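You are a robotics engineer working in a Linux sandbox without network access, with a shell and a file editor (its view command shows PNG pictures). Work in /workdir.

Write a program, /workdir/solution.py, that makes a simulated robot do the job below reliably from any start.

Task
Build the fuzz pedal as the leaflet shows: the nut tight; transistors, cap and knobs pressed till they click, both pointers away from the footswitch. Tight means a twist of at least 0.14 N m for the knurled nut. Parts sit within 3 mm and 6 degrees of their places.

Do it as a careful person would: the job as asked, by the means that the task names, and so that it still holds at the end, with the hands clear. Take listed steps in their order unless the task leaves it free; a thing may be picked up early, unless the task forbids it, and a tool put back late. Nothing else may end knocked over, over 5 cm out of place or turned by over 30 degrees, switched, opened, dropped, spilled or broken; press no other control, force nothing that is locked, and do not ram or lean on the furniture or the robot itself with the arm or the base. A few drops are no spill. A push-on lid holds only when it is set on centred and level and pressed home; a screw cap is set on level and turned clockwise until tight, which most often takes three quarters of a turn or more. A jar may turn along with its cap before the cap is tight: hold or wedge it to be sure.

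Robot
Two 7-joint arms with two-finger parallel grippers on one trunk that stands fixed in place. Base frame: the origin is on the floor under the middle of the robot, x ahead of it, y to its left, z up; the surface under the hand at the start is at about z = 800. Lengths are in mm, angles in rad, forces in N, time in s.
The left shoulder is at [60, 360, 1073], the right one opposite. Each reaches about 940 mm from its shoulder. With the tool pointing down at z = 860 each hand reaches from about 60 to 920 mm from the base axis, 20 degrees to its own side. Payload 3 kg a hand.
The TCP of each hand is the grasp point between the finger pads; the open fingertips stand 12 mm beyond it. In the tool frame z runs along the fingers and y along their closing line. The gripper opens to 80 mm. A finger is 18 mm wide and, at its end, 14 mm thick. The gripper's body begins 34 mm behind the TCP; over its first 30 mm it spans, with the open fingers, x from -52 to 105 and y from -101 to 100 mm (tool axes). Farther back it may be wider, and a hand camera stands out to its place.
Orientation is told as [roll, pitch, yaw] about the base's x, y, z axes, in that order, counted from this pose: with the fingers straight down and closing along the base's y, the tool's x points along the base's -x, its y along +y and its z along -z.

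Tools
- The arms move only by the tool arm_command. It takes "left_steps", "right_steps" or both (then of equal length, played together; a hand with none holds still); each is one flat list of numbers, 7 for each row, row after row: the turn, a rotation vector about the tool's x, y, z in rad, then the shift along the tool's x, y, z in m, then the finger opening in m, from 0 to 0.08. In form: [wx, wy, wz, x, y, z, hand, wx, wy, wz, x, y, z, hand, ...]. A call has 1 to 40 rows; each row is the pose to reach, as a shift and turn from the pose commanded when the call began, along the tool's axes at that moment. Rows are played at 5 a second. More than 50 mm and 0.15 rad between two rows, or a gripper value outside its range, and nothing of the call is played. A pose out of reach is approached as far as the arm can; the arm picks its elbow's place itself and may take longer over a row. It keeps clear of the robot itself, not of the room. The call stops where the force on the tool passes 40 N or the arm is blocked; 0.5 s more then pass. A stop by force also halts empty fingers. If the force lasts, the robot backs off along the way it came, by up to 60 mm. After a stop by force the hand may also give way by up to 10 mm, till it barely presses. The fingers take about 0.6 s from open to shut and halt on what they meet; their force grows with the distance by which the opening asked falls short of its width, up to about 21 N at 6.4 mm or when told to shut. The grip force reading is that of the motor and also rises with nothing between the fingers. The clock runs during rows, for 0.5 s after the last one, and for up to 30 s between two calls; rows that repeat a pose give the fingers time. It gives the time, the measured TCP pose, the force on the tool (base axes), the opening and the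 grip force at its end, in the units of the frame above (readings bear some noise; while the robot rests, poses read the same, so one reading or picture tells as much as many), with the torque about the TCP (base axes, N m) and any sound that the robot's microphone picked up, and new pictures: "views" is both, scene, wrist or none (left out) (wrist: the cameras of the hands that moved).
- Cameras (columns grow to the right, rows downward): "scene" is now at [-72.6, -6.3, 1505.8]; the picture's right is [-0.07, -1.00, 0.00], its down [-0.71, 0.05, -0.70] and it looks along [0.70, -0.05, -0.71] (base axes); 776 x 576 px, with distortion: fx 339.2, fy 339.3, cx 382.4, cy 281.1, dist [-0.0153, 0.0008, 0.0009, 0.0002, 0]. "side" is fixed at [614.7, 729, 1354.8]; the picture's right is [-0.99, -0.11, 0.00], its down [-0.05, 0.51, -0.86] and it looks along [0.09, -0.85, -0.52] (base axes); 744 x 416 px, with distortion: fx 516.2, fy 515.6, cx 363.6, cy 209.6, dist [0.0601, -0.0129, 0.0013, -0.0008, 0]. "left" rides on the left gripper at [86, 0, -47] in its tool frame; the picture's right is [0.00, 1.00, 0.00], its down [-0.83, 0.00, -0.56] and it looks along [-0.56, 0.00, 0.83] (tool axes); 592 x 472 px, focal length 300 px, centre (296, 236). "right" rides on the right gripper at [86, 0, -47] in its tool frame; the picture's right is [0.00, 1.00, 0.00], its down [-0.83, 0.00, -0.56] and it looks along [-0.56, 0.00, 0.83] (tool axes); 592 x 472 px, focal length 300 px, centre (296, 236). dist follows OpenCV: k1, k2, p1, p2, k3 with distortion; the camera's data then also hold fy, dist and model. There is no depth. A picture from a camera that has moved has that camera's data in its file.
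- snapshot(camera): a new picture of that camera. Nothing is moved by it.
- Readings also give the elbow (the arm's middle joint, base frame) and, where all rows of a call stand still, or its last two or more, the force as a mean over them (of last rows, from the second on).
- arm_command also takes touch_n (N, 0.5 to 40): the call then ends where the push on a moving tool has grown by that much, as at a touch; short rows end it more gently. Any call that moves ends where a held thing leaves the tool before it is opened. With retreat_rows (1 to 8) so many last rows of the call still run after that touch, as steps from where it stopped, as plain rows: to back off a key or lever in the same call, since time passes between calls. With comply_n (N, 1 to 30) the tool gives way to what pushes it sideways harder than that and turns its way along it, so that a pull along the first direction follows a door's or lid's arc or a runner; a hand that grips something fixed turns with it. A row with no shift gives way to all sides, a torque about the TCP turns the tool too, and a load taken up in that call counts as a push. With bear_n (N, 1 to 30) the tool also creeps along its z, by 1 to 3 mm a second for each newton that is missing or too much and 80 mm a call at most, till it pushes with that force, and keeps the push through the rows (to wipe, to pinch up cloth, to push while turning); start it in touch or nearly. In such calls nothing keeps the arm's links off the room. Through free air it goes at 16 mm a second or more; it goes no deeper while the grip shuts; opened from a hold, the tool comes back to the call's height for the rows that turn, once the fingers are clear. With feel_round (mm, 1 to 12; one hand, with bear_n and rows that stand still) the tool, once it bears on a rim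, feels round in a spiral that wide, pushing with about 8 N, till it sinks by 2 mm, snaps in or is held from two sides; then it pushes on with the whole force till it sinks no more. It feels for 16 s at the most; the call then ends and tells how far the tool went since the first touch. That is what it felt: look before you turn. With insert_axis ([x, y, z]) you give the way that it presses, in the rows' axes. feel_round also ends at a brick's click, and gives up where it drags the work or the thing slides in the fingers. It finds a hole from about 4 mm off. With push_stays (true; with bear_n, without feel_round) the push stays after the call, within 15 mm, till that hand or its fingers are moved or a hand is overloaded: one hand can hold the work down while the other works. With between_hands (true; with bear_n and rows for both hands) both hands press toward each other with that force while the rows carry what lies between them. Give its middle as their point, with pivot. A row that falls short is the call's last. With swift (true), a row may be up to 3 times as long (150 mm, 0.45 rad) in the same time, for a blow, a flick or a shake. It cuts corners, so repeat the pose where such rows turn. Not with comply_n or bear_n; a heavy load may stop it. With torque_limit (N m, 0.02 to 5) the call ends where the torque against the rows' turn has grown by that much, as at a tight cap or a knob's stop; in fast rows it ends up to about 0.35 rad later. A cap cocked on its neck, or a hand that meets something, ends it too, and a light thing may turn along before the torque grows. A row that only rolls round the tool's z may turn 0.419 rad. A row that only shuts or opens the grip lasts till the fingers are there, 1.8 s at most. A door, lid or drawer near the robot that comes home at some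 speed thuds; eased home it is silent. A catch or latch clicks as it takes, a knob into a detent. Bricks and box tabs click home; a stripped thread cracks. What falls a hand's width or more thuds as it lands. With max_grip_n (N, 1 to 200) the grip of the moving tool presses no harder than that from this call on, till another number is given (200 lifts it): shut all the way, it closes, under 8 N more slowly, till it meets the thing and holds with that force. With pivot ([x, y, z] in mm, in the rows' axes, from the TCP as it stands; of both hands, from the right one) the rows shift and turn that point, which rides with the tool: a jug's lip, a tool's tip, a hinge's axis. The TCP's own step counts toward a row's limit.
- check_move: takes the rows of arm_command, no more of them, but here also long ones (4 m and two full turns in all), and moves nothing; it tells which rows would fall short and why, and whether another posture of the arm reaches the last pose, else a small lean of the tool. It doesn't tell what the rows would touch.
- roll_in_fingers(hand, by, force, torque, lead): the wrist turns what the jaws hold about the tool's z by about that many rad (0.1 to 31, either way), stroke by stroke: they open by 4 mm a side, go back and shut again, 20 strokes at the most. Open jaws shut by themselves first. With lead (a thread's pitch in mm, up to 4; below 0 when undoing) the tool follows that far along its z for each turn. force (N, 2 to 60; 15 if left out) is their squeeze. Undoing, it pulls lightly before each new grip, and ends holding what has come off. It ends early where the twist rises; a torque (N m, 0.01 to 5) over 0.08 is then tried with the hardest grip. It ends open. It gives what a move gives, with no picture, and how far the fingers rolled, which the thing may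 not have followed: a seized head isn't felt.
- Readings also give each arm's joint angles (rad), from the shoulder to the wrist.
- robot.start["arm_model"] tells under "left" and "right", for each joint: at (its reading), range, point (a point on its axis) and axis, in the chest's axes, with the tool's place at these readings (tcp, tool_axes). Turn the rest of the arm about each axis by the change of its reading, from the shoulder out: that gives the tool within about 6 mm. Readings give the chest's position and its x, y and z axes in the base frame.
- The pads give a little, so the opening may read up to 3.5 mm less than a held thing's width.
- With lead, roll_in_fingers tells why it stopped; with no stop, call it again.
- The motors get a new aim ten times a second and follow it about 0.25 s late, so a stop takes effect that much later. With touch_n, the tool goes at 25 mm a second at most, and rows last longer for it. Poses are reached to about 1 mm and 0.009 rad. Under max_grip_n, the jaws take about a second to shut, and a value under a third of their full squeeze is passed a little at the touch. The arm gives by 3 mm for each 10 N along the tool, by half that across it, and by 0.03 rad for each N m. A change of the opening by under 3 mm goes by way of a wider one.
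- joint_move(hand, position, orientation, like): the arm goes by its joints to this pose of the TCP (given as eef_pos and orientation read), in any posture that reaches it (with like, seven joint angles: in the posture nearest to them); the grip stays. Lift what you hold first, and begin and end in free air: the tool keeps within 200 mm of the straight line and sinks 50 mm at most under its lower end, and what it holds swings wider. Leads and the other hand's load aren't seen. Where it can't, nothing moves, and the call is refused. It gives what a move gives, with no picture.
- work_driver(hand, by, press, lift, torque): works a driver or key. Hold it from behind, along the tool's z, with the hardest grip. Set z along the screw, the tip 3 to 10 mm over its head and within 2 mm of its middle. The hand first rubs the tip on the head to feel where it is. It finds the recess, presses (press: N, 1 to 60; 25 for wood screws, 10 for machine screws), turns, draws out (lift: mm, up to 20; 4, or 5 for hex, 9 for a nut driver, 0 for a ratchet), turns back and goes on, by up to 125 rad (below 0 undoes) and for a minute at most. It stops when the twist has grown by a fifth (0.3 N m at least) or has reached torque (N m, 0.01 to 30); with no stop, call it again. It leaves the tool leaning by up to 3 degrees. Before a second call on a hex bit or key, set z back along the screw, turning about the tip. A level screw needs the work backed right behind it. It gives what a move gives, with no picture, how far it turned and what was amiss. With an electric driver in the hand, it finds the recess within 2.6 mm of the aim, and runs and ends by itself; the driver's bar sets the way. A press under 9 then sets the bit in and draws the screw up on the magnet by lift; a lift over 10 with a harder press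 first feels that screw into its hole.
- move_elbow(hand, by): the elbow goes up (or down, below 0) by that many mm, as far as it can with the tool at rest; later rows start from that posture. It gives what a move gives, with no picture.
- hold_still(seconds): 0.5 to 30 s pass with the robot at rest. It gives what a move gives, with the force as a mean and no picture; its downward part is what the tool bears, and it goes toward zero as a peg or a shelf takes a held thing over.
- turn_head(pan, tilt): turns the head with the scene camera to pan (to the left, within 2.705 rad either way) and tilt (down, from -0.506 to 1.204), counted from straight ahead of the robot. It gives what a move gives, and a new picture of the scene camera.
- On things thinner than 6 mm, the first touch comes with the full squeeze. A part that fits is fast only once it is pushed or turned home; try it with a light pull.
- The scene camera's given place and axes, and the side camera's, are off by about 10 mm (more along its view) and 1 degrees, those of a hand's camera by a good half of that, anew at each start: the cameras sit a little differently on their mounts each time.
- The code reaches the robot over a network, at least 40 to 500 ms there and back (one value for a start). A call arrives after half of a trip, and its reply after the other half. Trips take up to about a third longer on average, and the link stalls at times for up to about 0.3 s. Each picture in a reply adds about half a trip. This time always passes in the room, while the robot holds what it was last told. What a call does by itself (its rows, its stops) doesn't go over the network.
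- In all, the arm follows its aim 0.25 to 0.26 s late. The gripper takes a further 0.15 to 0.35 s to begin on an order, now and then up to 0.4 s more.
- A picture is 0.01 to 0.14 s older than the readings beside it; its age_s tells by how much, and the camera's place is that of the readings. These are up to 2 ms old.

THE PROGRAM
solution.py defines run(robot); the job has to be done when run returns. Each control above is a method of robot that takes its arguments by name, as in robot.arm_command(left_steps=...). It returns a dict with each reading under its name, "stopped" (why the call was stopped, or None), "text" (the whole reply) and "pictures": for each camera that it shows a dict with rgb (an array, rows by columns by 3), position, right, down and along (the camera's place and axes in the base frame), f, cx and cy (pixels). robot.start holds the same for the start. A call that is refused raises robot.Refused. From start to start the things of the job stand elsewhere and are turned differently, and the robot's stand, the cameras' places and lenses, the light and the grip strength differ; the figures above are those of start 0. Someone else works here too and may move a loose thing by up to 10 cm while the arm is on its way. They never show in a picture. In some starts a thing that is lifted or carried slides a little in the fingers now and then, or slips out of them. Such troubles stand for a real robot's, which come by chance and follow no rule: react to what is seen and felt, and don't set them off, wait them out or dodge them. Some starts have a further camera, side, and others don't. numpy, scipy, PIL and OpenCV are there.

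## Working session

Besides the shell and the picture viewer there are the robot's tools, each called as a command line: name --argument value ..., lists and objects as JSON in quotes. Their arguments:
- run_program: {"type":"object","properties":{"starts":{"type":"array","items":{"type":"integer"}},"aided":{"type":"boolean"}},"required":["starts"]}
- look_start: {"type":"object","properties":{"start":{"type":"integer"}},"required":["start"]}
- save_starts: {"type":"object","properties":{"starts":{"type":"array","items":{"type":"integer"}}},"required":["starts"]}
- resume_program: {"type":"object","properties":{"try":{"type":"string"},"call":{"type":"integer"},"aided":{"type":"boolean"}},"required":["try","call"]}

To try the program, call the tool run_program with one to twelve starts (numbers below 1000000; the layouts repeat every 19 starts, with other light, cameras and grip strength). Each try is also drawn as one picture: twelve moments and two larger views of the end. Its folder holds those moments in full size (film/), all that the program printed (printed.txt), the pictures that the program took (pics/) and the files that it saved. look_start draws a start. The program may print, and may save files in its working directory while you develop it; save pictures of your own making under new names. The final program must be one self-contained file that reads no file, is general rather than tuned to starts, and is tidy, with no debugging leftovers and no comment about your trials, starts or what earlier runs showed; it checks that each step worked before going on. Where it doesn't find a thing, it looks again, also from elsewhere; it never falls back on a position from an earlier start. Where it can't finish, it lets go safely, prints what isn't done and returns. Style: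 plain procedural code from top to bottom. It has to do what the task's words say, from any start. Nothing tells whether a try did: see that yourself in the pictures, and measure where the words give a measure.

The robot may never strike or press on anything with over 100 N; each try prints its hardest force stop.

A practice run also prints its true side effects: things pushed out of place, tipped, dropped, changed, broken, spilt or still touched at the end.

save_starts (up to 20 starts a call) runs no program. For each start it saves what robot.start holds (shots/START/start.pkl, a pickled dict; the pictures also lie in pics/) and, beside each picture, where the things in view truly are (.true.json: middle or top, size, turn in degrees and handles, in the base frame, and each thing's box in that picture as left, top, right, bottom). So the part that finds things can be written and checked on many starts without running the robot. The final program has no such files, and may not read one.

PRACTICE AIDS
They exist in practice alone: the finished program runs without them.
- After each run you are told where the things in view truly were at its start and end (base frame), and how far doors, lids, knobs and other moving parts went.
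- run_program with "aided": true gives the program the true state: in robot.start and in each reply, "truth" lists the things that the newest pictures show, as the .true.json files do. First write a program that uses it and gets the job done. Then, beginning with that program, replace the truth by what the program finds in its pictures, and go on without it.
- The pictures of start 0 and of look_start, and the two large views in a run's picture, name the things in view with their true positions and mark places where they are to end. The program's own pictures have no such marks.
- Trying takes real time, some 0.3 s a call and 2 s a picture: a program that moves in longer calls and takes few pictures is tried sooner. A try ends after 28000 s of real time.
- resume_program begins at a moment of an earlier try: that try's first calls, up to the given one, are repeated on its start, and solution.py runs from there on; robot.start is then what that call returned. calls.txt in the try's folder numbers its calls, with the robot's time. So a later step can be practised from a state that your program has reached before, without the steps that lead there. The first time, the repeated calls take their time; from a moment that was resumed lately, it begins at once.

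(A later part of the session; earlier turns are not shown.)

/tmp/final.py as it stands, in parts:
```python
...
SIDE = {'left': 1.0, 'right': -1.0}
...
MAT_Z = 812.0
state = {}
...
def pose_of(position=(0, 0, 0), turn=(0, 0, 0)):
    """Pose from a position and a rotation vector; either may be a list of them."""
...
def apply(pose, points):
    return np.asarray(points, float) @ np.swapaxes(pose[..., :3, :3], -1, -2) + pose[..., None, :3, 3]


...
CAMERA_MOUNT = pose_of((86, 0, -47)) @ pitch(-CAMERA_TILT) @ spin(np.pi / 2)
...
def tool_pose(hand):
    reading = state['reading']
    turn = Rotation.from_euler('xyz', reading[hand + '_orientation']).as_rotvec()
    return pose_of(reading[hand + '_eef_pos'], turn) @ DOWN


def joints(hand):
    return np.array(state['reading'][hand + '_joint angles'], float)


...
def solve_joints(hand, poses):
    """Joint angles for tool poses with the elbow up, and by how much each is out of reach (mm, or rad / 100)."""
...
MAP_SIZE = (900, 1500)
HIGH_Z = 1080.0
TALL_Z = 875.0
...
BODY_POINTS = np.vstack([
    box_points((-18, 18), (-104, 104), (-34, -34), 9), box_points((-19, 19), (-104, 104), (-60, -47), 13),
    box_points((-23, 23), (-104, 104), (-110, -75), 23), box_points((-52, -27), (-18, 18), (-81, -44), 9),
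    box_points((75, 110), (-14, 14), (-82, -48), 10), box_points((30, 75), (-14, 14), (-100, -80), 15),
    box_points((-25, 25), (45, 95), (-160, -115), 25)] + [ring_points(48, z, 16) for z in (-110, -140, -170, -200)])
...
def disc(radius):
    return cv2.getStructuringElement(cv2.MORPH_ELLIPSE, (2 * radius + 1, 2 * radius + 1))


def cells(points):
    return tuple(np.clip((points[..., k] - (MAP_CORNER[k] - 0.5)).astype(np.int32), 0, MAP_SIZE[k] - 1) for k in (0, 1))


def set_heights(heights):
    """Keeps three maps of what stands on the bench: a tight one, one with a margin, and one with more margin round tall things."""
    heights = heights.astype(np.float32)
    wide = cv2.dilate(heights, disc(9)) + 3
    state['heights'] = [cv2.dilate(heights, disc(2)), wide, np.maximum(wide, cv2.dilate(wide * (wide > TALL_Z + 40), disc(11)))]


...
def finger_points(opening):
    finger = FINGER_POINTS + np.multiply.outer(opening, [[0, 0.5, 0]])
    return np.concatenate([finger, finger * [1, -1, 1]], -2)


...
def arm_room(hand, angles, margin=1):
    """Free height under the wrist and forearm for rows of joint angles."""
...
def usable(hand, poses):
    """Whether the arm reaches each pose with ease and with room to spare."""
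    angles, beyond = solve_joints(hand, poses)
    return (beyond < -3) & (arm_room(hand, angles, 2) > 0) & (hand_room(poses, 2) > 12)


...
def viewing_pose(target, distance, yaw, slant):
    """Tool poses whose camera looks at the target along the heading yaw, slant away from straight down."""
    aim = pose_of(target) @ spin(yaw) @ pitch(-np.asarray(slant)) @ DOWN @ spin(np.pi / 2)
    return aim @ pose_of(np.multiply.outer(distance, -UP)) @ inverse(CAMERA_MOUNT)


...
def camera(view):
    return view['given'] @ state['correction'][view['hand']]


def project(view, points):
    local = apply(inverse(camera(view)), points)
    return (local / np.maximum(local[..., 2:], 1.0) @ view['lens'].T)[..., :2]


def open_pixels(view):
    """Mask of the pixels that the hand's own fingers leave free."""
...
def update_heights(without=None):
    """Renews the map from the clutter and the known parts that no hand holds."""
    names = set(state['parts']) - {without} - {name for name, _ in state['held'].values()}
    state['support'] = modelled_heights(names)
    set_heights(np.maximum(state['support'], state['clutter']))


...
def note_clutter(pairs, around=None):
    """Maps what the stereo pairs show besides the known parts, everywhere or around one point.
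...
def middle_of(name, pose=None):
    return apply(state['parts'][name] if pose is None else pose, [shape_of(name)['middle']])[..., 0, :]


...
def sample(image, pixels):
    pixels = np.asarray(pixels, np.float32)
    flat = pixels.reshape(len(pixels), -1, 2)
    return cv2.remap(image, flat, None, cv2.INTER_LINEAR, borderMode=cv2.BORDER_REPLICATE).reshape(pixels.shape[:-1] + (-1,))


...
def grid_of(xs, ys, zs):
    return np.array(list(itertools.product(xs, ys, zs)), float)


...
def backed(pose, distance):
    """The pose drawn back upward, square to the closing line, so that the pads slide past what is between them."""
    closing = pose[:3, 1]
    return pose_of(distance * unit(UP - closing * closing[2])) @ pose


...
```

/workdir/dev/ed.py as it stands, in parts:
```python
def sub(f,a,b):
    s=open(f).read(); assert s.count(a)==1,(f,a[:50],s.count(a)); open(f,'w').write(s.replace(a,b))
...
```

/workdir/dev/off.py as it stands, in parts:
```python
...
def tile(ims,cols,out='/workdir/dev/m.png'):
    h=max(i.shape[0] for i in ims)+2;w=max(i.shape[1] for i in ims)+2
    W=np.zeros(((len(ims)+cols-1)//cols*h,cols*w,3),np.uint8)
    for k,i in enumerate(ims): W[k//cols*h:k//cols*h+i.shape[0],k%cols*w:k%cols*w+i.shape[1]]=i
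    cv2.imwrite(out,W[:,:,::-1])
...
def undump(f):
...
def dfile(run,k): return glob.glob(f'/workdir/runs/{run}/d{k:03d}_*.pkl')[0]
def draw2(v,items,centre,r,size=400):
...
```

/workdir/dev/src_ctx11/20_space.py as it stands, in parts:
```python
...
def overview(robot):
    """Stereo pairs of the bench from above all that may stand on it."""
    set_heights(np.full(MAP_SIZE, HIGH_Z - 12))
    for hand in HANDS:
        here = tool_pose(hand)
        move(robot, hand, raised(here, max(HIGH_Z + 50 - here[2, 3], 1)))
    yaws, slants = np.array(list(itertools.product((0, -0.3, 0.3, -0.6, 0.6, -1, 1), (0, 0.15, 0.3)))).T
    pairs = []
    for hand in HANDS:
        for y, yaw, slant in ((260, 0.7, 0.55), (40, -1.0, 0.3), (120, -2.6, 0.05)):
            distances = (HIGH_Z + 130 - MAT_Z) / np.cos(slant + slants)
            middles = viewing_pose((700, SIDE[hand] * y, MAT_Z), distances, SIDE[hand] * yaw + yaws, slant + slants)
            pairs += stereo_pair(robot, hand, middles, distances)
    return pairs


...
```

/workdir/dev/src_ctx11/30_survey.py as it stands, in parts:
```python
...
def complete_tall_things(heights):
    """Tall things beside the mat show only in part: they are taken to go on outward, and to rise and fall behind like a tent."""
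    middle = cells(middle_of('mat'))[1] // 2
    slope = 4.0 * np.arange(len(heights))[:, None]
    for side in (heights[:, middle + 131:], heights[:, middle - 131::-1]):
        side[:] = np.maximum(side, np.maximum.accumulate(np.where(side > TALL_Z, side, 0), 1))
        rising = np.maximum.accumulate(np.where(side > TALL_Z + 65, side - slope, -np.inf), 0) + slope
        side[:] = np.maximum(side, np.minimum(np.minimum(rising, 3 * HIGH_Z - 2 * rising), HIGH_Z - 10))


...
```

View /workdir/dev/m1.png

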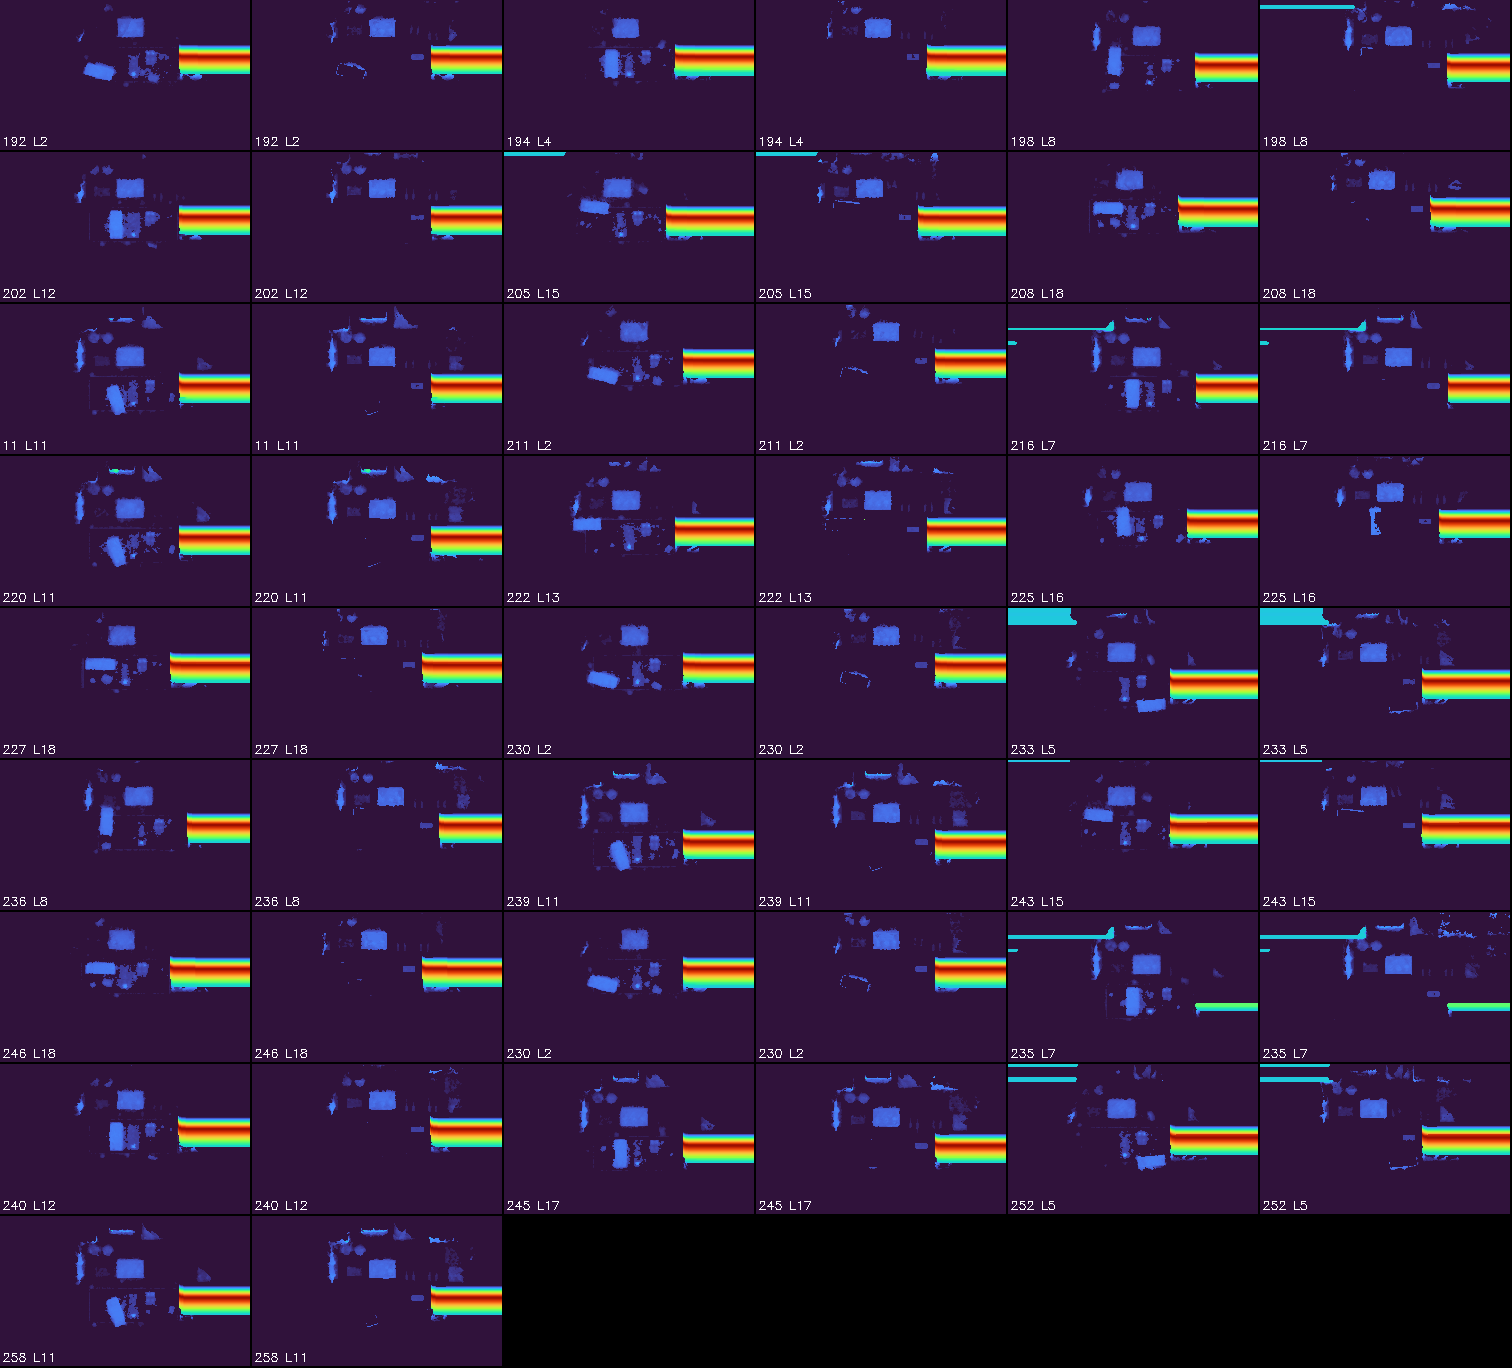

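```bash
cd /workdir; cp -r src dev/src_ctx12; cat dev/ed.py; python3 - <<'E'
exec(open('/workdir/dev/ed.py').read())
sub(V,'''    middle = cells(middle_of('mat'))[1] // 2
    slope = 4.0 * np.arange(len(heights))[:, None]
    for side in (heights[:, middle + 131:], heights[:, middle - 131::-1]):
''','''    row, column = np.floor_divide(cells(middle_of('mat')), 2)
    slope = 4.0 * (np.arange(len(heights))[:, None] - row)
    for side in (heights[:, column + 131:], heights[:, column - 131::-1]):
''')
sub(V,'''np.maximum.accumulate(np.where(side > TALL_Z + 65, side - slope, -np.inf), 0) + slope''','''np.where(side > TALL_Z + 65 * (slope > 100), side - slope, -np.inf).max(0) + slope''')
sub(S,'''((260, 0.7, 0.55), (40, -1.0, 0.3), (120, -2.6, 0.05))''','''((380, 0.3, 0.7), (260, 0.7, 0.55), (40, -1.0, 0.3), (120, -2.6, 0.05))''')
E
export OMP_NUM_THREADS=1; (python3 dev/t_lf.py 0 > /tmp/a0 2>&1 & python3 dev/t_lf.py 1 > /tmp/a1 2>&1; wait); cat /tmp/a0 /tmp/a1 | cut -d' ' -f3- | sort | uniq -c | tr '\n' ' '
cat > dev/t_x.py <<'E'
exec(open('/workdir/dev/off.py').read())
np.set_printoptions(suppress=True,precision=2)
d=undump(dfile('040_start235',1)); v0=d['views'][6]
set_heights(np.full(MAP_SIZE, HIGH_Z - 12))
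yaws, slants = np.array(list(itertools.product((0, -0.3, 0.3, -0.6, 0.6, -1, 1), (0, 0.15, 0.3)))).T
hand='right'
for x,y,yaw,slant in ((700,260,0.7,0.55),(700,380,0.3,0.7),(700,380,0.9,0.7),(700,450,1.1,0.75),(700,420,1.2,0.7),(700,500,0.9,0.8),(700,300,0.3,0.6),(700,200,0.3,0.6)):
    distances = (HIGH_Z + 130 - MAT_Z) / np.cos(slant + slants)
    middles = viewing_pose((x, SIDE[hand] * y, MAT_Z), distances, SIDE[hand] * yaw + yaws, slant + slants)
    poses = np.array([middles @ pose_of(np.outer(np.minimum(distances, 240) * share, (0, 1, 0))) for share in (-0.11, 0.11)])
    good=usable(hand,poses.reshape(-1,4,4)).reshape(2,-1).all(0); k=np.argmax(good)
    out=[]
    for bx,by in ((615,-100),(615,0),(665,50),(715,100),(715,-100),(765,-50),(765,0)):
        P=grid_of(np.arange(-55,30,6),-275-np.arange(0,60,6),[0]); P[:,2]=800+(P[:,0]+96)*2.07; P+=[bx,by,0]
        ok=np.ones(len(P),bool)
        for T in poses[:,k]:
            v=dict(v0,given=T@CAMERA_MOUNT); ok&=sample(cv2.erode(open_pixels(v),disc(5)),project(v,P))[:,0]>250; ok&=np.linalg.norm(P-v['given'][:3,3],axis=1)>135
        out.append(ok.mean())
    print((x,y,yaw,slant),k,good.any(),poses[0,k][:3,3].round(),np.round(out,2))
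E
python3 dev/t_x.py
```

```text
def sub(f,a,b):
    s=open(f).read(); assert s.count(a)==1,(f,a[:50],s.count(a)); open(f,'w').write(s.replace(a,b))
def between(f,a,b,new):
    s=open(f).read(); i=s.index(a); j=s.index(b,i) if b else len(s); open(f,'w').write(s[:i]+new+s[j:])
A,S,V,M,F,D,T,G,H,J=['/workdir/src/'+n+'.py' for n in '10_arm 20_space 30_survey 40_models 50_fit 60_find 65_track 70_grasp 80_handle 90_main'.split()]
      4 [-1, 0, 0, -1, 0, 0]       1 [-1, 0, 0, -3, 0, 0]       2 [-2, 0, 0, -2, 0, 0]       1 [-2, 0, 0, -3, 0, 0]       7 [-3, 0, 0, -3, 0, 0]       2 [-4, 0, 0, -4, 0, 0]       1 [-5, 0, 0, -6, 0, 0]       5 [-6, 0, 0, -6, 0, 0]       1 [-7, 0, 0, -7, 0, 0]      12 [-8, 0, 0, -8, 0, 0]       3 [0, 0, 0, 0, 0, 0]       2 [1, 0, 0, 1, 0, 0]       3 [2, 0, 0, 2, 0, 0]       1 [3, 0, 0, 3, 0, 0]       1 [4, 0, 0, 2, 0, 0]       1 [4, 0, 0, 4, 0, 0]       2 [5, 0, 0, 5, 0, 0]       1 [7, 0, 0, 7, 0, 0] (700, 260, 0.7, 0.55) 0 True [ 560. -177. 1159.] [0.41 0.79 1.   0.87 0.82 1.   1.  ]
(700, 380, 0.3, 0.7) 0 True [ 458. -333. 1172.] [1.   0.97 0.74 0.62 1.   1.   0.87]
(700, 380, 0.9, 0.7) 0 True [ 527. -205. 1172.] [1.   1.   0.95 0.92 1.   0.96 0.67]
(700, 450, 1.1, 0.75) 0 True [ 550. -214. 1177.] [1.   1.   1.   1.   1.   0.72 0.81]
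(700, 420, 1.2, 0.7) 0 True [ 587. -201. 1172.] [1.   1.   1.   1.   1.   0.75 0.79]
(700, 500, 0.9, 0.8) 0 True [ 483. -269. 1181.] [1.   1.   1.   0.95 0.93 0.71 0.82]
(700, 300, 0.3, 0.6) 0 True [ 514. -270. 1163.] [0.7  1.   0.99 0.66 0.87 1.   1.  ]
(700, 200, 0.3, 0.6) 0 True [ 514. -170. 1163.] [0.67 0.7  1.   1.   0.26 0.66 1.  ]
```

```bash
cd /workdir; python3 - <<'E'
exec(open('/workdir/dev/ed.py').read())
sub(S,'(380, 0.3, 0.7)','(380, 0.9, 0.7)')
E
for r in 040_start230 040_start249; do echo == $r; grep -v -e dump -e spot -e elbow -e assembly runs/$r/log.txt | cut -c1-170 | head -${N:-95}; done
```

```text
== 040_start230
111 survey [('base', 765, -50, 846, 0), ('cove', 718, 158, 829, 0), ('boar', 809, -150, 840, 0), ('blue', 807, 234, 808, 0), ('crea', 641, -4, 808, 0), ('nut', 890, -55, 
159  locate base [764.8 -50.  845.9] tilt 0 yaw 0.0 [   0.74    0.91 4167.58] off [ 0.3 -0.4  0. ] 
159  later [ 0.2  9.6  0.7  1.3 50.   0.2  0.8  3.4]
193  locate nut [889.5 -55.8 804.9] tilt 0 yaw 0.3 [  0.57   0.66 236.97] off [-0.4 -0.6 -0. ] 
193  ASIDE nut 6.177534871389343
201   over nut [ 0.78  0.65 87.06  0.91] 1.0
207   down None 0.62
211   grip right 21.5 21.1 34.5
213   set down nut [ 3.17 86.79 -2.99  0.4 ] 1.1 8
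227 STEP fit_part board 0
238  locate board [ 809.5 -150.   840.1] tilt 0 yaw -0.1 [   0.69    0.79 1718.37] off [ 0.4 -0.1  0. ] 
238  plan board ('right', 'seat', 0.1, 48.2, 62, 7)
249   over board [  0.49   0.68 217.81   0.19] 0.43
255   down None 1.36
260   grip right 48.2 46.8 33.6
266   in hand [ 0.7  -0.11 -0.09] [ 0.2 -0.4 -0.2] [0.59 0.47 0.33 0.42 0.37] 46.8 [796.4 -51.1 869.5] 
274   lowered stopped in row 14 TOUCH [-0.17  0.13  0.82] 
287  inspect board [-0.5  0.1  0.1] [ 0.1  0.5 -0.2] [   0.69    0.81 1788.53    0.  ] True 
287 STEP fit_part transistor 1 0
302  locate transistor 1 [ 717.  -107.2  819.9] tilt 0 yaw 22.6 [  0.69   0.86 203.96] off [ 0.5 -0.6 -0. ] 
302  plan transistor 1 ('right', 'seat', 0.2, 9.2, 23, 7)
312   over transistor 1 [ 0.55  0.85 43.93  0.  ] 0.18
318   down None 0.67
322   grip right 9.2 8.8 14.3
331   in hand [ 0.02 -0.08 -0.76] [ 0.   0.5 -0. ] [0.58 0.45 0.22 0.37 0.48] 8.8 [781.3 -36.2 860.1] 
337   lowered stopped in row 4 (TOUCH [-0.38 -0.33  2.31] 
341   peck stopped in row 15 TOUCH [0.12 0.07 0.21] 
354  inspect board [ 0.6  0.2 -0.4] [ 0.3 -0.   0.7] [   0.71    0.78 1660.51    0.15] True 
354  inspect transistor 1 [-0.3 -0.3  0.2] [  0.1  -0.2 -78.6] [  0.63   0.74 163.47   0.  ] True 
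354 STEP fit_part transistor 2 0
372  locate transistor 2 [ 942.  -171.9  805.4] tilt 95 yaw 167.7 [ 0.54  0.72 95.74] off [ 0.8  0.  -0. ] 
372  plan transistor 2 ('right', 'rest', 9.9, 15.0, 28, 42)
383   over transistor 2 [ 0.58  0.77 36.44  0.75] 0.56
388   down stopped in row 2 (TOUCH 7.0
394   down stopped in row 7 (TOUCH 5.94
396 STEP fit_part transistor 2 1
413  locate transistor 2 [ 941.9 -171.8  805.4] tilt 95 yaw 163.2 [ 0.55  0.7  96.17] off [-0.1  0.  -0. ] 
425  inspect board [ 0.2  0.2 -0.1] [0.2 0.4 0.8] [   0.71    0.79 1701.06    0.05] True 
425  inspect transistor 1 [ 0.1 -0.7  0.5] [  0.1  -1.4 -85.1] [  0.65   0.73 166.15   0.  ] True 
425  plan transistor 2 ('right', 'rest', 12.7, 15.0, 29, 42)
434   over transistor 2 [ 0.57  0.74 35.1   0.61] 0.7
440   down stopped in row 4 (TOUCH 6.65
445   down stopped in row 8 (TOUCH 6.35
448 STEP fit_part transistor 2 2
464  locate transistor 2 [ 942.1 -171.8  805.4] tilt 95 yaw 167.4 [ 0.54  0.73 97.17] off [0.2 0.1 0. ] 
478  inspect board [ 0.3  0.2 -0.2] [0.1 0.3 0.7] [   0.71    0.79 1699.95    0.1 ] True 
478  inspect transistor 1 [ 0.1 -0.6  0.3] [   0.8   -2.  -102. ] [  0.65   0.74 169.67   0.  ] True 
478  plan transistor 2 ('right', 'rest', 15.0, 16, 32, 45)
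478  SHOVE transistor 2 right 5.0 [ 940. -201.  820.] [ 0.64  0.05 -0.77] [-5. 32.  0.]
496   behind 2.8
500   shoved None [ 936. -168.  825.]
502 STEP fit_part transistor 2 3
519  locate transistor 2 [ 943.3 -157.6  805.4] tilt 95 yaw -38.9 [ 0.54  0.7  89.69] off [  5.3 -15.   -0. ] 
531  inspect board [ 0.3  0.3 -0.2] [0.1 0.4 0.8] [   0.71    0.79 1702.65    0.04] True 
531  inspect transistor 1 [ 0.3 -0.6  0.4] [   1.5   -2.1 -103.2] [  0.65   0.78 179.29   0.  ] True 
531  plan transistor 2 ('right', 'rest', 12.2, 15.0, 26, 45)
541   over transistor 2 [ 0.58  0.8  38.73  0.81] 0.67
547   down stopped in row 4 (TOUCH 3.25
552   down stopped in row 5 (TOUCH 5.12
557   grip right 15.0 4.7 37.4
559   set down transistor 2 [-55.9   77.81   2.03   0.08] 1.3 103
570   DROP transistor 2 [712.  26. 829.] 0.0
573 STEP fit_part transistor 2 4
627  locate transistor 2 [717.4 -66.1 826.1] tilt 28 yaw -84.6 [ 0.2  0.7 59.2] off [-1.6  1.5  1.6] 
711 survey [('cove', 718, 158, 829, 0), ('blue', 807, 234, 808, 0), ('crea', 1014, 261, 824, 98), ('nut', 767, 40, 817, 0), ('cap', 644, -272, 806, 0), ('batt', 680, -166
770  locate transistor 2 [901.  -98.3 804.1] tilt 94 yaw -71.6 [ 0.64  0.58 88.95] off [ 1.1 -0.8 -1.3] 
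789  inspect board [ 0.2  0.4 -0.1] [-0.   0.4  0.6] [   0.68    0.78 1625.61    0.12] True 
789  inspect transistor 1 [ 0.2 -0.5  0.3] [   0.7   -2.6 -113.4] [  0.68   0.78 180.56   0.  ] True 
789  plan transistor 2 ('right', 'rest', 7.7, 9.2, 16, 31)
802   over transistor 2 [ 0.49  0.73 30.81  0.66] 0.08
808   down None 1.07
812   grip right 9.2 8.4 18.8
814   set down transistor 2 [ -27.51 -159.28    2.52    0.42] 1.5 102
829 STEP fit_part transistor 2 5
847  locate transistor 2 [ 737.1 -208.8  817.3] tilt 95 yaw 176.1 [  0.71   0.79 171.36] off [-0.6  1.4 -0.4] 
861  inspect board [ 0.4  0.4 -0.6] [-0.5  0.1  0.6] [   0.71    0.75 1587.15    0.12] True 
861  inspect transistor 1 [ 0.8 -0.9 -0.2] [   1.5   -5.1 -101.5] [  0.64   0.84 190.42   0.  ] True 
861  plan transistor 2 ('right', 'pass', 2.3, 4.2, 18, 3)
868   over transistor 2 [ 0.5   0.65 25.27  0.67] 0.79
873   down None 1.21
878   grip right 4.2 3.5 37.1
880   meeting [764.31 -30.   987.57   0.     0.     0.  ] 51.1 0.0
880   set down transistor 2 [ -27.6  -159.3    -0.53    0.04] 1.4 95
894 STEP fit_part transistor 2 6
907  locate transistor 2 [ 739.4 -208.6  817.3] tilt 95 yaw -136.5 [  0.66   0.8  146.  ] off [0.2 0.1 0.1] 
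920  inspect board [ 0.4  0.6 -0.4] [-0.1  0.7  0.8] [   0.7     0.8  1718.26    0.  ] True 
920  inspect transistor 1 [ 0.3 -0.6  0.1] [  0.3  -2.3 -96.1] [  0.59   0.73 148.58   0.  ] True 
920  plan transistor 2 ('right', 'pass', 2.4, 4.2, 16, 1)
930   over transistor 2 [ 0.49  0.59 20.19  0.72] 1.09
936   down None 0.75
940   grip right 4.2 3.0 36.9
942   meeting [764.31  19.04 984.16  -0.     0.    -0.  ] 51.1 0.0
942   set down transistor 2 [ -26.58 -157.27   -0.69   -0.  ] 1.4 96
956 STEP fit_part transistor 2 7
969  locate transistor 2 [ 738.8 -207.1  817.3] tilt 95 yaw -145.3 [  0.68   0.79 148.4 ] off [ 0.5 -0.1 -0.1] 
== 040_start249
100 survey [('base', 765, -50, 846, 0), ('cove', 718, 158, 829, 0), ('boar', 809, -150, 840, 0), ('blue', 807, 234, 808, 0), ('crea', 642, -4, 808, 0), ('nut', 890, -55, 
146  locate base [765.1 -50.  845.9] tilt 0 yaw 0.1 [   0.74    0.92 4295.99] off [0.2 0.3 0. ] 
146  later [ 0.1  9.6  0.7  2.1 50.   0.2  0.8  4.1]
182  locate nut [890.2 -55.4 804.4] tilt 0 yaw 10.9 [  0.85   0.67 384.38] off [ 0.   0.  -0.5] 
182  ASIDE nut 6.224799341710564
190   over nut [ 0.79  0.67 91.23  0.91] 0.14
195   down None 1.38
200   grip right 21.5 21.1 31.6
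203   DROP nut [890. -55. 844.] 0.0
228  locate nut [889.7 -54.4 804.9] tilt 0 yaw -28.5 [  0.75   0.68 334.99] off [-0.3 -0.  -0. ] 
228  ASIDE nut 6.137842526685426
235   over nut [ 0.75  0.66 84.95  0.91] 0.89
241   down None 1.6
246   grip right 21.5 21.2 31.7
248   set down nut [ 3.38 87.84 -3.27  0.32] 1.2 12
261 STEP fit_part board 0
273  locate board [ 809.4 -149.9  840.1] tilt 0 yaw -0.0 [   0.76    0.8  1948.02] off [-0. -0.  0.] 
273  plan board ('right', 'seat', 0.1, 48.2, 62, 6)
285   over board [  0.7    0.73 370.06   0.29] 0.26
291   down None 1.07
295   grip right 48.2 47.3 30.4
300   in hand [ 0.03 -0.04 -0.82] [0.1 0.  0.3] [0.65 0.36 0.37 0.46 0.39] 47.3 [797.6 -50.6 869. ] 
308   lowered stopped in row 13 TOUCH [0.85 0.3  0.71] 
321  inspect board [ 0.7 -0.1  0. ] [-0.   0.3  0.4] [   0.74    0.81 1936.11    0.05] True 
321 STEP fit_part transistor 1 0
335  locate transistor 1 [ 717.  -107.1  819.9] tilt 0 yaw -6.4 [  0.75   0.85 219.08] off [-0.  -0.4 -0. ] 
335  plan transistor 1 ('right', 'seat', 0.1, 9.2, 23, 5)
345   over transistor 1 [ 0.72  0.8  53.68  0.  ] 0.11
351   down None 1.12
354   grip right 9.2 8.6 11.3
361   in hand [-0.08 -0.03 -0.22] [ 0.   0.9 -0. ] [0.63 0.37 0.28 0.33 0.53] 8.6 [783.4 -36.  859. ] 
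369   lowered stopped in row 14 TOUCH [ 0.22  0.72 -0.22] 
381  inspect board [-0.2  0.7  0. ] [-0.2  0.1 -0.1] [   0.76    0.81 1876.51    0.23] True 
381  inspect transistor 1 [ 0.4 -0.5  0.1] [ -2.4   1.  -46.4] [  0.76   0.72 191.54   0.  ] True 
381 STEP fit_part transistor 2 0
398  locate transistor 2 [ 942.1 -171.6  805.4] tilt 95 yaw 171.8 [  0.66   0.7  121.59] off [ 1.2  0.4 -0. ] 
398  plan transistor 2 ('right', 'rest', 9.8, 15.0, 29, 41)
411   over transistor 2 [ 0.61  0.72 35.84  0.55] 0.81
415   down stopped in row 2 (TOUCH 7.15
421   down stopped in row 9 (TOUCH 5.2
425   grip right 15.0 1.2 0.1
427 STEP fit_part transistor 2 1
444  locate transistor 2 [ 954.9 -170.5  805.4] tilt 95 yaw 178.1 [ 0.39  0.44 29.42] off [12.8  1.   0. ] 
477  locate transistor 2 [ 961.6 -173.8  805.4] tilt 95 yaw -170.9 [  0.68   0.72 132.77] off [-0.5  0.2 -0. ] 
489  inspect board [-0.2  0.3 -0.1] [-0.   0.1 -0.2] [   0.77    0.83 1969.88    0.02] True 
489  inspect transistor 1 [-0.  -0.3  0.1] [ -2.    3.  -46.5] [  0.78   0.76 204.68   0.  ] True 
489  NO PLAN transistor 2 50.0
489  plan transistor 2 False
489  SHOVE transistor 2 right 122.6 [ 954. -203.  820.] [ 0.72  0.03 -0.69] [ 3. 22.  0.]
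489 STEP fit_part transistor 2 2
542  locate transistor 2 [ 961.9 -173.7  805.4] tilt 95 yaw 156.1 [  0.69   0.7  132.96] off [ 0.8 -0.2 -0. ] 
554  inspect board [-0.1  0.4 -0.2] [ 0.   0.1 -0.1] [   0.79    0.83 2006.41    0.  ] True 
554  inspect transistor 1 [ 0.  -0.2 -0. ] [ -2.    2.8 -46.5] [  0.76   0.74 193.65   0.  ] True 
554  NO PLAN transistor 2 50.0
554  plan transistor 2 False
554  SHOVE transistor 2 right 123.4 [ 954. -203.  820.] [ 0.72  0.03 -0.69] [ 4. 22.  0.]
554 STEP fit_part transistor 2 3
611  locate transistor 2 [ 961.9 -173.8  805.4] tilt 95 yaw -174.1 [  0.67   0.71 128.57] off [-0.4  0.2  0. ] 
624  inspect board [-0.1  0.5 -0.3] [ 0.2  0.3 -0.1] [   0.76    0.83 1934.97    0.  ] True 
624  inspect transistor 1 [ 0.2 -0.2 -0.1] [ -1.4   2.2 -48. ] [  0.77   0.74 196.89   0.  ] True 
624  NO PLAN transistor 2 50.0
624  plan transistor 2 False
624  SHOVE transistor 2 right 126.4 [ 966. -201.  820.] [ 0.72  0.07 -0.69] [-20.  37.   0.]
624 STEP fit_part transistor 2 4
681  locate transistor 2 [ 962.1 -173.7  805.4] tilt 95 yaw -145.6 [  0.64   0.68 115.13] off [ 0.9 -0.1  0. ] 
694  inspect board [-0.3  0.4  0.1] [ 0.1  0.1 -0.2] [   0.75    0.82 1902.27    0.02] True 
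694  inspect transistor 1 [ 0.1 -0.3  0.2] [ -2.    2.9 -48.4] [  0.77   0.74 197.83   0.  ] True 
694  NO PLAN transistor 2 50.0
694  plan transistor 2 False
694  SHOVE transistor 2 right 123.8 [ 954. -203.  820.] [ 0.72  0.03 -0.69] [ 4. 22.  0.]
694 STEP fit_part transistor 2 5
732  locate transistor 2 [ 952.1 -308.2  807.6] tilt 76 yaw 80.5 [0 0] off [0. 0. 0.] 
764  locate transistor 2 [ 983.5 -242.6  805.4] tilt 95 yaw 98.1 [  0.41   0.15 -24.78] off [ 1.  -0.8 -1.4] 
823 survey [('cove', 718, 158, 829, 0), ('blue', 807, 234, 808, 0), ('crea', 642, -5, 808, 0), ('nut', 768, 38, 817, 0), ('cap', 644, -272, 806, 0), ('batt', 680, -166, 8
870  locate transistor 2 [ 987.1 -202.2  806.5] tilt 90 yaw -96.9 [0.54 0.14 8.55] off [ 0.1 -0.4  0.1] 
916  locate transistor 2 [980.8 105.9 809.4] tilt 77 yaw 169.2 [ 0.42  0.29 13.41] off [ 1.2 -0.1 -3.8] 
962  locate transistor 2 [ 936.2 -201.4  807.4] tilt 35 yaw 43.2 [ 0.32  0.45 19.18] off [ 5.4 -0.6  2.1] 
962 STEP fit_part transistor 2 6
1049 survey [('cove', 718, 158, 829, 0), ('blue', 807, 234, 808, 0), ('crea', 642, -5, 808, 0), ('nut', 768, 38, 817, 0), ('cap', 644, -271, 806, 0), ('batt', 680, -165, 
1049  locate transistor 2 [ 953.3 -351.8  805.4] tilt 95 yaw 96.9 [0 0] off [0. 0. 0.] 
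1049 STEP fit_part transistor 2 7
1173 survey [('cove', 718, 158, 829, 0), ('blue', 807, 234, 808, 0), ('crea', 642, -5, 808, 0), ('nut', 768, 38, 817, 0), ('cap', 644, -271, 806, 0), ('batt', 680, -165, 
1223  locate transistor 2 [ 678.  -177.3  831.2] tilt 42 yaw 159.6 [  0.27   0.85 106.61] off [11.2 11.4 17.9] 
1223 STEP fit_part transistor 2 8
1289  locate transistor 2 [ 962.  -173.7  805.4] tilt 95 yaw -169.5 [  0.66   0.69 120.18] off [ 0.7 -0.2 -0. ] 
1302  inspect board [-0.1  0.4 -0.2] [ 0.1  0.1 -0.1] [   0.73    0.82 1868.58    0.03] True 
1302  inspect transistor 1 [-0.  -0.3 -0. ] [ -2.3   2.6 -46.9] [  0.76   0.75 196.49   0.  ] True 
1302  NO PLAN transistor 2 50.0
1302  plan transistor 2 False
1302  SHOVE transistor 2 right 123.6 [ 954. -203.  820.] [ 0.72  0.03 -0.69] [ 4. 22.  0.]
1302 STEP fit_part transistor 2 9
1410 survey [('cove', 718, 158, 829, 0), ('blue', 807, 234, 808, 0), ('crea', 642, -5, 808, 0), ('nut', 768, 38, 817, 0), ('cap', 644, -271, 806, 0), ('batt', 680, -165, 
1410  locate transistor 2 [ 912.4 -309.1  805.4] tilt 95 yaw 76.8 [0 0] off [0. 0. 0.] 
1446 END the transistor 2 could not be fitted set()
```

```bash
cd /workdir; for r in 036_start192 038_start211 039_start230; do echo == $r; grep -v -e dump -e spot -e elbow -e assembly -e inspect runs/$r/log.txt | sed -n '/later/,/STEP fit_part battery/p' | cut -c1-150 | grep -e plan -e SHOVE -e down -e locate -e meeting -e ASIDE -e behind -e shoved; done
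```

```text
== 036_start192
== 038_start211
221  locate nut [890.4 -55.6 803.8] tilt 0 yaw 162.1 [  0.87   0.65 383.69] off [-0.4  0.1 -0.3] TRUE [890.0, -56.0, 805.0] y175.0 t0
221  ASIDE nut 6.298857629415544
241   down None 1.57
249   set down nut [ 4.8  87.69 -3.07  0.34] 1.2 11
283  locate board [ 809.7 -150.3  839.7] tilt 0 yaw -0.1 [   0.82    0.79 2084.27] off [0.1 0.1 0.1] TRUE [809.0, -150.0, 840.0] y-90.0 t0
283  plan board ('right', 'seat', 0.2, 48.2, 61, 7)
318   down None 1.88
370  locate transistor 1 [ 717.2 -107.3  819.2] tilt 0 yaw 7.0 [  0.85   0.84 242.63] off [ 0.1  0.2 -0.8] TRUE [717.0, -107.0, 820.0] y179.0 t0
370  plan transistor 1 ('right', 'seat', 0.1, 9.2, 23, 7)
391   down None 1.12
440  locate transistor 2 [ 942.3 -171.8  803.9] tilt 92 yaw -20.3 [  0.73   0.69 176.8 ] off [-0.4  0.5  0. ] TRUE [942.0, -172.0, 805.0] y-20.0 t94
440  plan transistor 2 ('right', 'rest', 10.2, 15, 29, 41)
468   down stopped in row 2 (TOUCH 7.32
473   down stopped in row 7 (TOUCH 7.45
490  locate transistor 2 [ 942.2 -172.   803.2] tilt 95 yaw -21.4 [  0.7    0.65 155.49] off [-0.1 -0.2 -0.7] TRUE [942.0, -172.0, 805.0] y-20.0 t94
505  plan transistor 2 ('right', 'rest', 13.4, 15, 26, 45)
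527   down stopped in row 4 (TOUCH 7.1
533   down stopped in row 9 (TOUCH 5.81
551  locate transistor 2 [ 943.3 -172.4  805.4] tilt 95 yaw -22.4 [  0.58   0.65 123.21] off [ 1.2 -0.4  2.2] TRUE [943.0, -172.0, 806.0] y-20.0 t95
567  plan transistor 2 ('right', 'rest', 14.8, 15, 24, 41)
590   down stopped in row 2 (TOUCH 6.52
595   down None 1.79
601   set down transistor 2 [-55.19  78.15  -0.72   0.16] 1.3 105
647  locate transistor 2 [708.9  28.8 816.4] tilt 99 yaw -24.1 [  0.61   0.82 168.45] off [ 2.1  1.  -2.4] TRUE [709.0, 29.0, 817.0] y115.0 t94
674  plan transistor 2 ('left', 'pass', 2.3, 4.2, 18, 2)
694   down None 1.36
700   meeting [615.65 -24.91 980.    -0.    -0.    -0.  ] 0.1 0.0
== 039_start230
217  locate nut [889.9 -55.7 804.9] tilt 0 yaw -0.2 [  0.67   0.67 294.93] off [-0.1 -0.5 -0. ] 
217  ASIDE nut 6.139886987134061
253  locate nut [902.6 -65.5 809.9] tilt 85 yaw -123.2 [   0.25    0.12 -157.58] off [12.6 -9.8  5. ] 
295  locate nut [ 902.5 -147.9  804.5] tilt 0 yaw 0.3 [  0.81   0.65 338.89] off [ 0.3  0.  -0.4] 
295  ASIDE nut 6.485488865054694
315   down None 1.2
322   set down nut [ 2.92 87.14  0.53 -0.31] 1.1 4
370  locate board [ 809.5 -150.   840.4] tilt 0 yaw -0.0 [   0.73    0.77 1817.83] off [ 0.4 -0.2  0. ] 
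370  plan board ('right', 'seat', 0.1, 48.2, 62, 6)
406   down None 1.09
455  locate transistor 1 [ 717.1 -107.2  820. ] tilt 0 yaw 7.1 [  0.65   0.82 186.11] off [ 0.4 -0.4  0. ] 
455  plan transistor 1 ('right', 'seat', 0.1, 9.2, 23, 5)
475   down None 1.19
530  locate transistor 2 [ 941.9 -171.7  805.4] tilt 95 yaw 166.4 [  0.42   0.75 100.71] off [-0.3  0.7  1.1] 
572  locate transistor 2 [811.9 -77.8 823.8] tilt 51 yaw -58.8 [ 0.34  0.76 85.4 ] off [ -0.7  -3.7 -29.3] 
615  locate transistor 2 [ 941.8 -171.9  805.4] tilt 95 yaw 165.7 [  0.45   0.71 100.5 ] off [ 1.5 -0.3 -0. ] 
615  locate transistor 2 [ 951.2 -310.6  805.4] tilt 95 yaw -112.5 [0 0] off [0. 0. 0.] 
748  locate transistor 2 [640.4  -0.7 816.7] tilt 32 yaw -14.3 [ 0.28  0.82 76.64] off [ 0.1 -5.5  9.8] 
748  locate transistor 2 [ 951.1 -349.8  807.2] tilt 89 yaw 87.0 [0 0] off [0. 0. 0.] 
794  locate transistor 2 [981.  107.8 810. ] tilt 43 yaw 137.3 [ 0.48  0.39 30.61] off [ 2.5 -5.4 -3.9] 
794  plan transistor 2 False
794  SHOVE transistor 2 left 261.2 [994. 131. 823.] [ 0.72 -0.15 -0.67] [-44. -33.   0.]
976  locate transistor 2 [ 938.7 -239.3  810.5] tilt 95 yaw -102.6 [0.37 0.41 6.88] off [-1.1  2.8  2.5] 
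976  locate transistor 2 [ 894.6 -313.5  805.4] tilt 95 yaw -118.8 [0 0] off [0. 0. 0.] 
976  locate transistor 2 [ 895.7 -352.9  805.4] tilt 95 yaw 88.6 [0 0] off [0. 0. 0.] 
1055  locate transistor 2 [ 986.  -203.3  806.9] tilt 91 yaw 84.0 [ 0.57  0.15 -2.12] off [-0.7  0.2  1.5] 
1085  locate transistor 2 [ 982.9 -243.4  805.4] tilt 95 yaw 115.9 [  0.48   0.1  -42.61] off [ 0.6  0.3 -0. ] 
1360  locate transistor 2 [984.3 172.1 813.6] tilt 11 yaw 27.7 [  0.47   0.14 -34.14] off [-0.8  1.   2. ] 
1401  locate transistor 2 [984.2 108.4 806.1] tilt 45 yaw -164.8 [ 0.54  0.24 11.77] off [ 6.6 -0.9 -7.8] 
1457  locate transistor 2 [ 941.8 -171.7  805.4] tilt 95 yaw 172.7 [ 0.42  0.74 97.76] off [ 1.  -0.5  0. ] 
1604  locate transistor 2 [ 931.2 -199.6  808.4] tilt 33 yaw 28.0 [ 0.35  0.54 32.35] off [-12.8   3.1   0.3] 
1656  locate transistor 2 [639.4  -8.2 814.8] tilt 35 yaw 61.0 [  0.   0. -inf] off [6.6 1.4 6.3] 
1656  locate transistor 2 [ 951.8 -310.9  805.4] tilt 95 yaw -138.2 [0 0] off [0. 0. 0.] 
1748  locate transistor 2 [ 986.2 -203.5  806.9] tilt 91 yaw 90.6 [ 0.57  0.14 -5.97] off [-0.1 -0.3  0.2] 
2034  locate transistor 2 [816.8 -27.4 831.7] tilt 0 yaw -35.3 [ 0.33  0.76 64.38] off [ 3.5 -5.7  8.5] 
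2117  locate transistor 2 [788.  -40.2 838.6] tilt 139 yaw 0.5 [ 0.36  0.36 -7.8 ] off [-5.5  8.   3.5] 
2148  locate transistor 2 [788.  -40.5 834.5] tilt 48 yaw 126.2 [  0.33   0.36 -15.86] off [-5.4  7.7 -0.6] 
2427  locate transistor 2 [640.5  -0.1 817.9] tilt 0 yaw -107.8 [ 0.28  0.8  82.53] off [-2.7 -6.1  8.7] 
2563  locate transistor 2 [ 909.1 -315.5  808.2] tilt 59 yaw 28.2 [0 0] off [0. 0. 0.] 
2563  locate transistor 2 [ 910.1 -349.7  805.3] tilt 120 yaw -135.0 [0 0] off [0. 0. 0.] 
```

```bash
cd /workdir; grep -n "dump" runs/040_start249/log.txt | sed -n '10,20p'; head -c 1500 runs/040_start249/calls.txt; echo; awk '$0 ~ / 41[0-9]\.| 42[0-6]\./' runs/040_start249/calls.txt | cut -c1-260 | head -30; ls runs/040_start249 | head -30
```

```text
46:300    dump 10 held real 518
50:321    dump 11 inspect real 535
53:335    dump 12 locate real 545
56:345    dump 13 over real 551
60:361    dump 14 held real 561
65:381    dump 15 inspect real 576
68:398    dump 16 locate real 587
71:411    dump 17 over real 601
77:444    dump 18 locate real 621
78:464    dump 19 search real 632
81:477    dump 20 locate real 641
1 0.9 s arm_command
2 1.8 s arm_command
3 4.5 s arm_command
4 6.7 s arm_command
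5 6.9 s snapshot
6 8.3 s arm_command
7 8.6 s snapshot
8 12.4 s arm_command
9 12.6 s snapshot
10 14.1 s arm_command
11 14.3 s snapshot
12 18.1 s arm_command
13 18.5 s snapshot
14 20.1 s arm_command
15 20.3 s snapshot
16 26.0 s arm_command
17 28.7 s arm_command
18 28.9 s snapshot
19 30.4 s arm_command
20 30.6 s snapshot
21 34.6 s arm_command
22 34.9 s snapshot
23 36.3 s arm_command
24 36.5 s snapshot
25 40.4 s arm_command
26 40.6 s snapshot
27 42.0 s arm_command
28 42.2 s snapshot
29 48.7 s arm_command
30 48.9 s snapshot
31 50.3 s arm_command
32 51.7 s move_elbow
33 51.9 s snapshot
34 56.4 s arm_command
35 56.6 s snapshot
36 58.1 s arm_command
37 58.3 s snapshot
38 60.2 s arm_command
39 60.5 s snapshot
40 61.9 s arm_command
41 62.1 s snapshot
42 66.3 s arm_command
43 66.6 s snapshot
44 68.1 s arm_command
45 68.3 s snapshot
46 73.1 s arm_command
47 74.4 s move_elbow
48 78.8 s arm_command
49 79.9 s arm_command
50 80.1 s snapshot
51 81.5 s arm_command
52 81.7 s snapshot
53 86.6 s arm_command
54 88.1 s move_elbow
55 88.3 s snapshot
56 89.9 s arm_command
57 90.1 s snapshot
58 92.1 s arm_command
59 92.3 s snapshot
60 93.8 s arm_command
61 94.0 s snapshot
62 98.4 s arm_command
63 98.7 s snapshot
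64 100.1 s arm_command
65 100.3 s snapshot
66 134.0 s arm_command
67 138.3 s arm_command
68 138.4 s snapshot
69 139.9 s arm_command
70 140.1 s snapshot
71 144.6 s arm_command
72 144.8 s snapshot
73 146.1 s arm_comm
220 410.1 s arm_command
221 411.5 s arm_command
222 411.7 s snapshot
223 413.1 s arm_command
224 414.4 s arm_command
225 415.9 s arm_command
226 416.9 s arm_command
227 418.2 s arm_command
228 419.1 s arm_command
229 421.6 s arm_command
230 423.6 s arm_command
231 425.1 s arm_command
232 426.4 s arm_command
calls.txt
d001_survey_.pkl
d002_locate_base.pkl
d003_locate_nut.pkl
d004_over_nut.pkl
d005_search_nut.pkl
d006_locate_nut.pkl
d007_over_nut.pkl
d008_locate_board.pkl
d009_over_board.pkl
d010_held_board.pkl
d011_inspect_board.pkl
d012_locate_transistor1.pkl
d013_over_transistor1.pkl
d014_held_transistor1.pkl
d015_inspect_transistor1.pkl
d016_locate_transistor2.pkl
d017_over_transistor2.pkl
d018_locate_transistor2.pkl
d019_search_transistor2.pkl
d020_locate_transistor2.pkl
d021_inspect_base.pkl
d022_search_transistor2.pkl
d023_locate_transistor2.pkl
d024_inspect_base.pkl
d025_search_transistor2.pkl
d026_locate_transistor2.pkl
d027_inspect_base.pkl
d028_search_transistor2.pkl
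d029_locate_transistor2.pkl
```

```bash
cd /workdir; cat > dev/t_x.py <<'E'
exec(open('/workdir/dev/off.py').read())
np.set_printoptions(suppress=True,precision=2)
o=undump(dfile('040_start249',17)); tool=tool_pose('right'); goal=backed(tool,-32); print(goal, joints('right'), solve_joints('right',goal[None]))
d=undump(dfile('040_start249',16)); name='transistor 2'; state['parts'][name]=d['pose']; c=middle_of(name)
ims=[]
for v in d['views']+o['views']:
    r=55; size=440
    im=draw2(v,[],c,r,size); mid=project(v,[c])[0]; s=size/2/(r*300/np.linalg.norm(camera(v)[:3,3]-c)); M=np.array([[-s,0,size/2+s*mid[0]],[0,-s,size/2+s*mid[1]]])
    P=apply(goal,finger_points(29)); P=P[P[:,2]<815]
    for p in project(v,P)@M[:,:2].T+M[:,2]: cv2.circle(im,tuple(p.round().astype(int)),1,(0,255,0),-1)
    ims.append(im)
note_clutter(d['pairs'],c); update_heights(without=name)
H=state['heights'][0]; i,j=cells(c); im=cv2.applyColorMap(np.uint8(np.clip((H[i-55:i+55,j-55:j+55]-800)/25*255,0,255)),cv2.COLORMAP_TURBO)[::-1,::-1,::-1]; ims.append(cv2.resize(im,(440,440),interpolation=0))
tile(ims,3)
print(apply(goal,finger_points(29))[:,2].min(), apply(goal,BODY_POINTS)[:,2].min(), arm_room('right',solve_joints('right',goal[None])[0],0))
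B=apply(goal,BODY_POINTS); room=B[:,2]-H[cells(B)]; k=np.argsort(room)[:4]; print(B[k],room[k])
E
OMP_NUM_THREADS=1 python3 dev/t_x.py
```

```text
[[   0.75    0.01    0.66  936.7 ]
 [   0.     -1.      0.01 -171.98]
 [   0.66   -0.     -0.75  816.3 ]
 [   0.      0.      0.      1.  ]] [ 0.1   1.31  0.21  0.79 -0.7   0.39 -2.5 ] (array([[ 0.21,  1.4 ,  0.  ,  0.71, -0.38,  0.35, -2.63]]), array([-2.65]))
800.8546545024448 815.2277474745731 [16.52]
[[ 863.89 -190.64  820.81]
 [ 863.81 -181.64  820.84]
 [ 863.73 -172.64  820.87]
 [ 863.65 -163.64  820.91]] [8.92 8.96 8.99 9.02]
```

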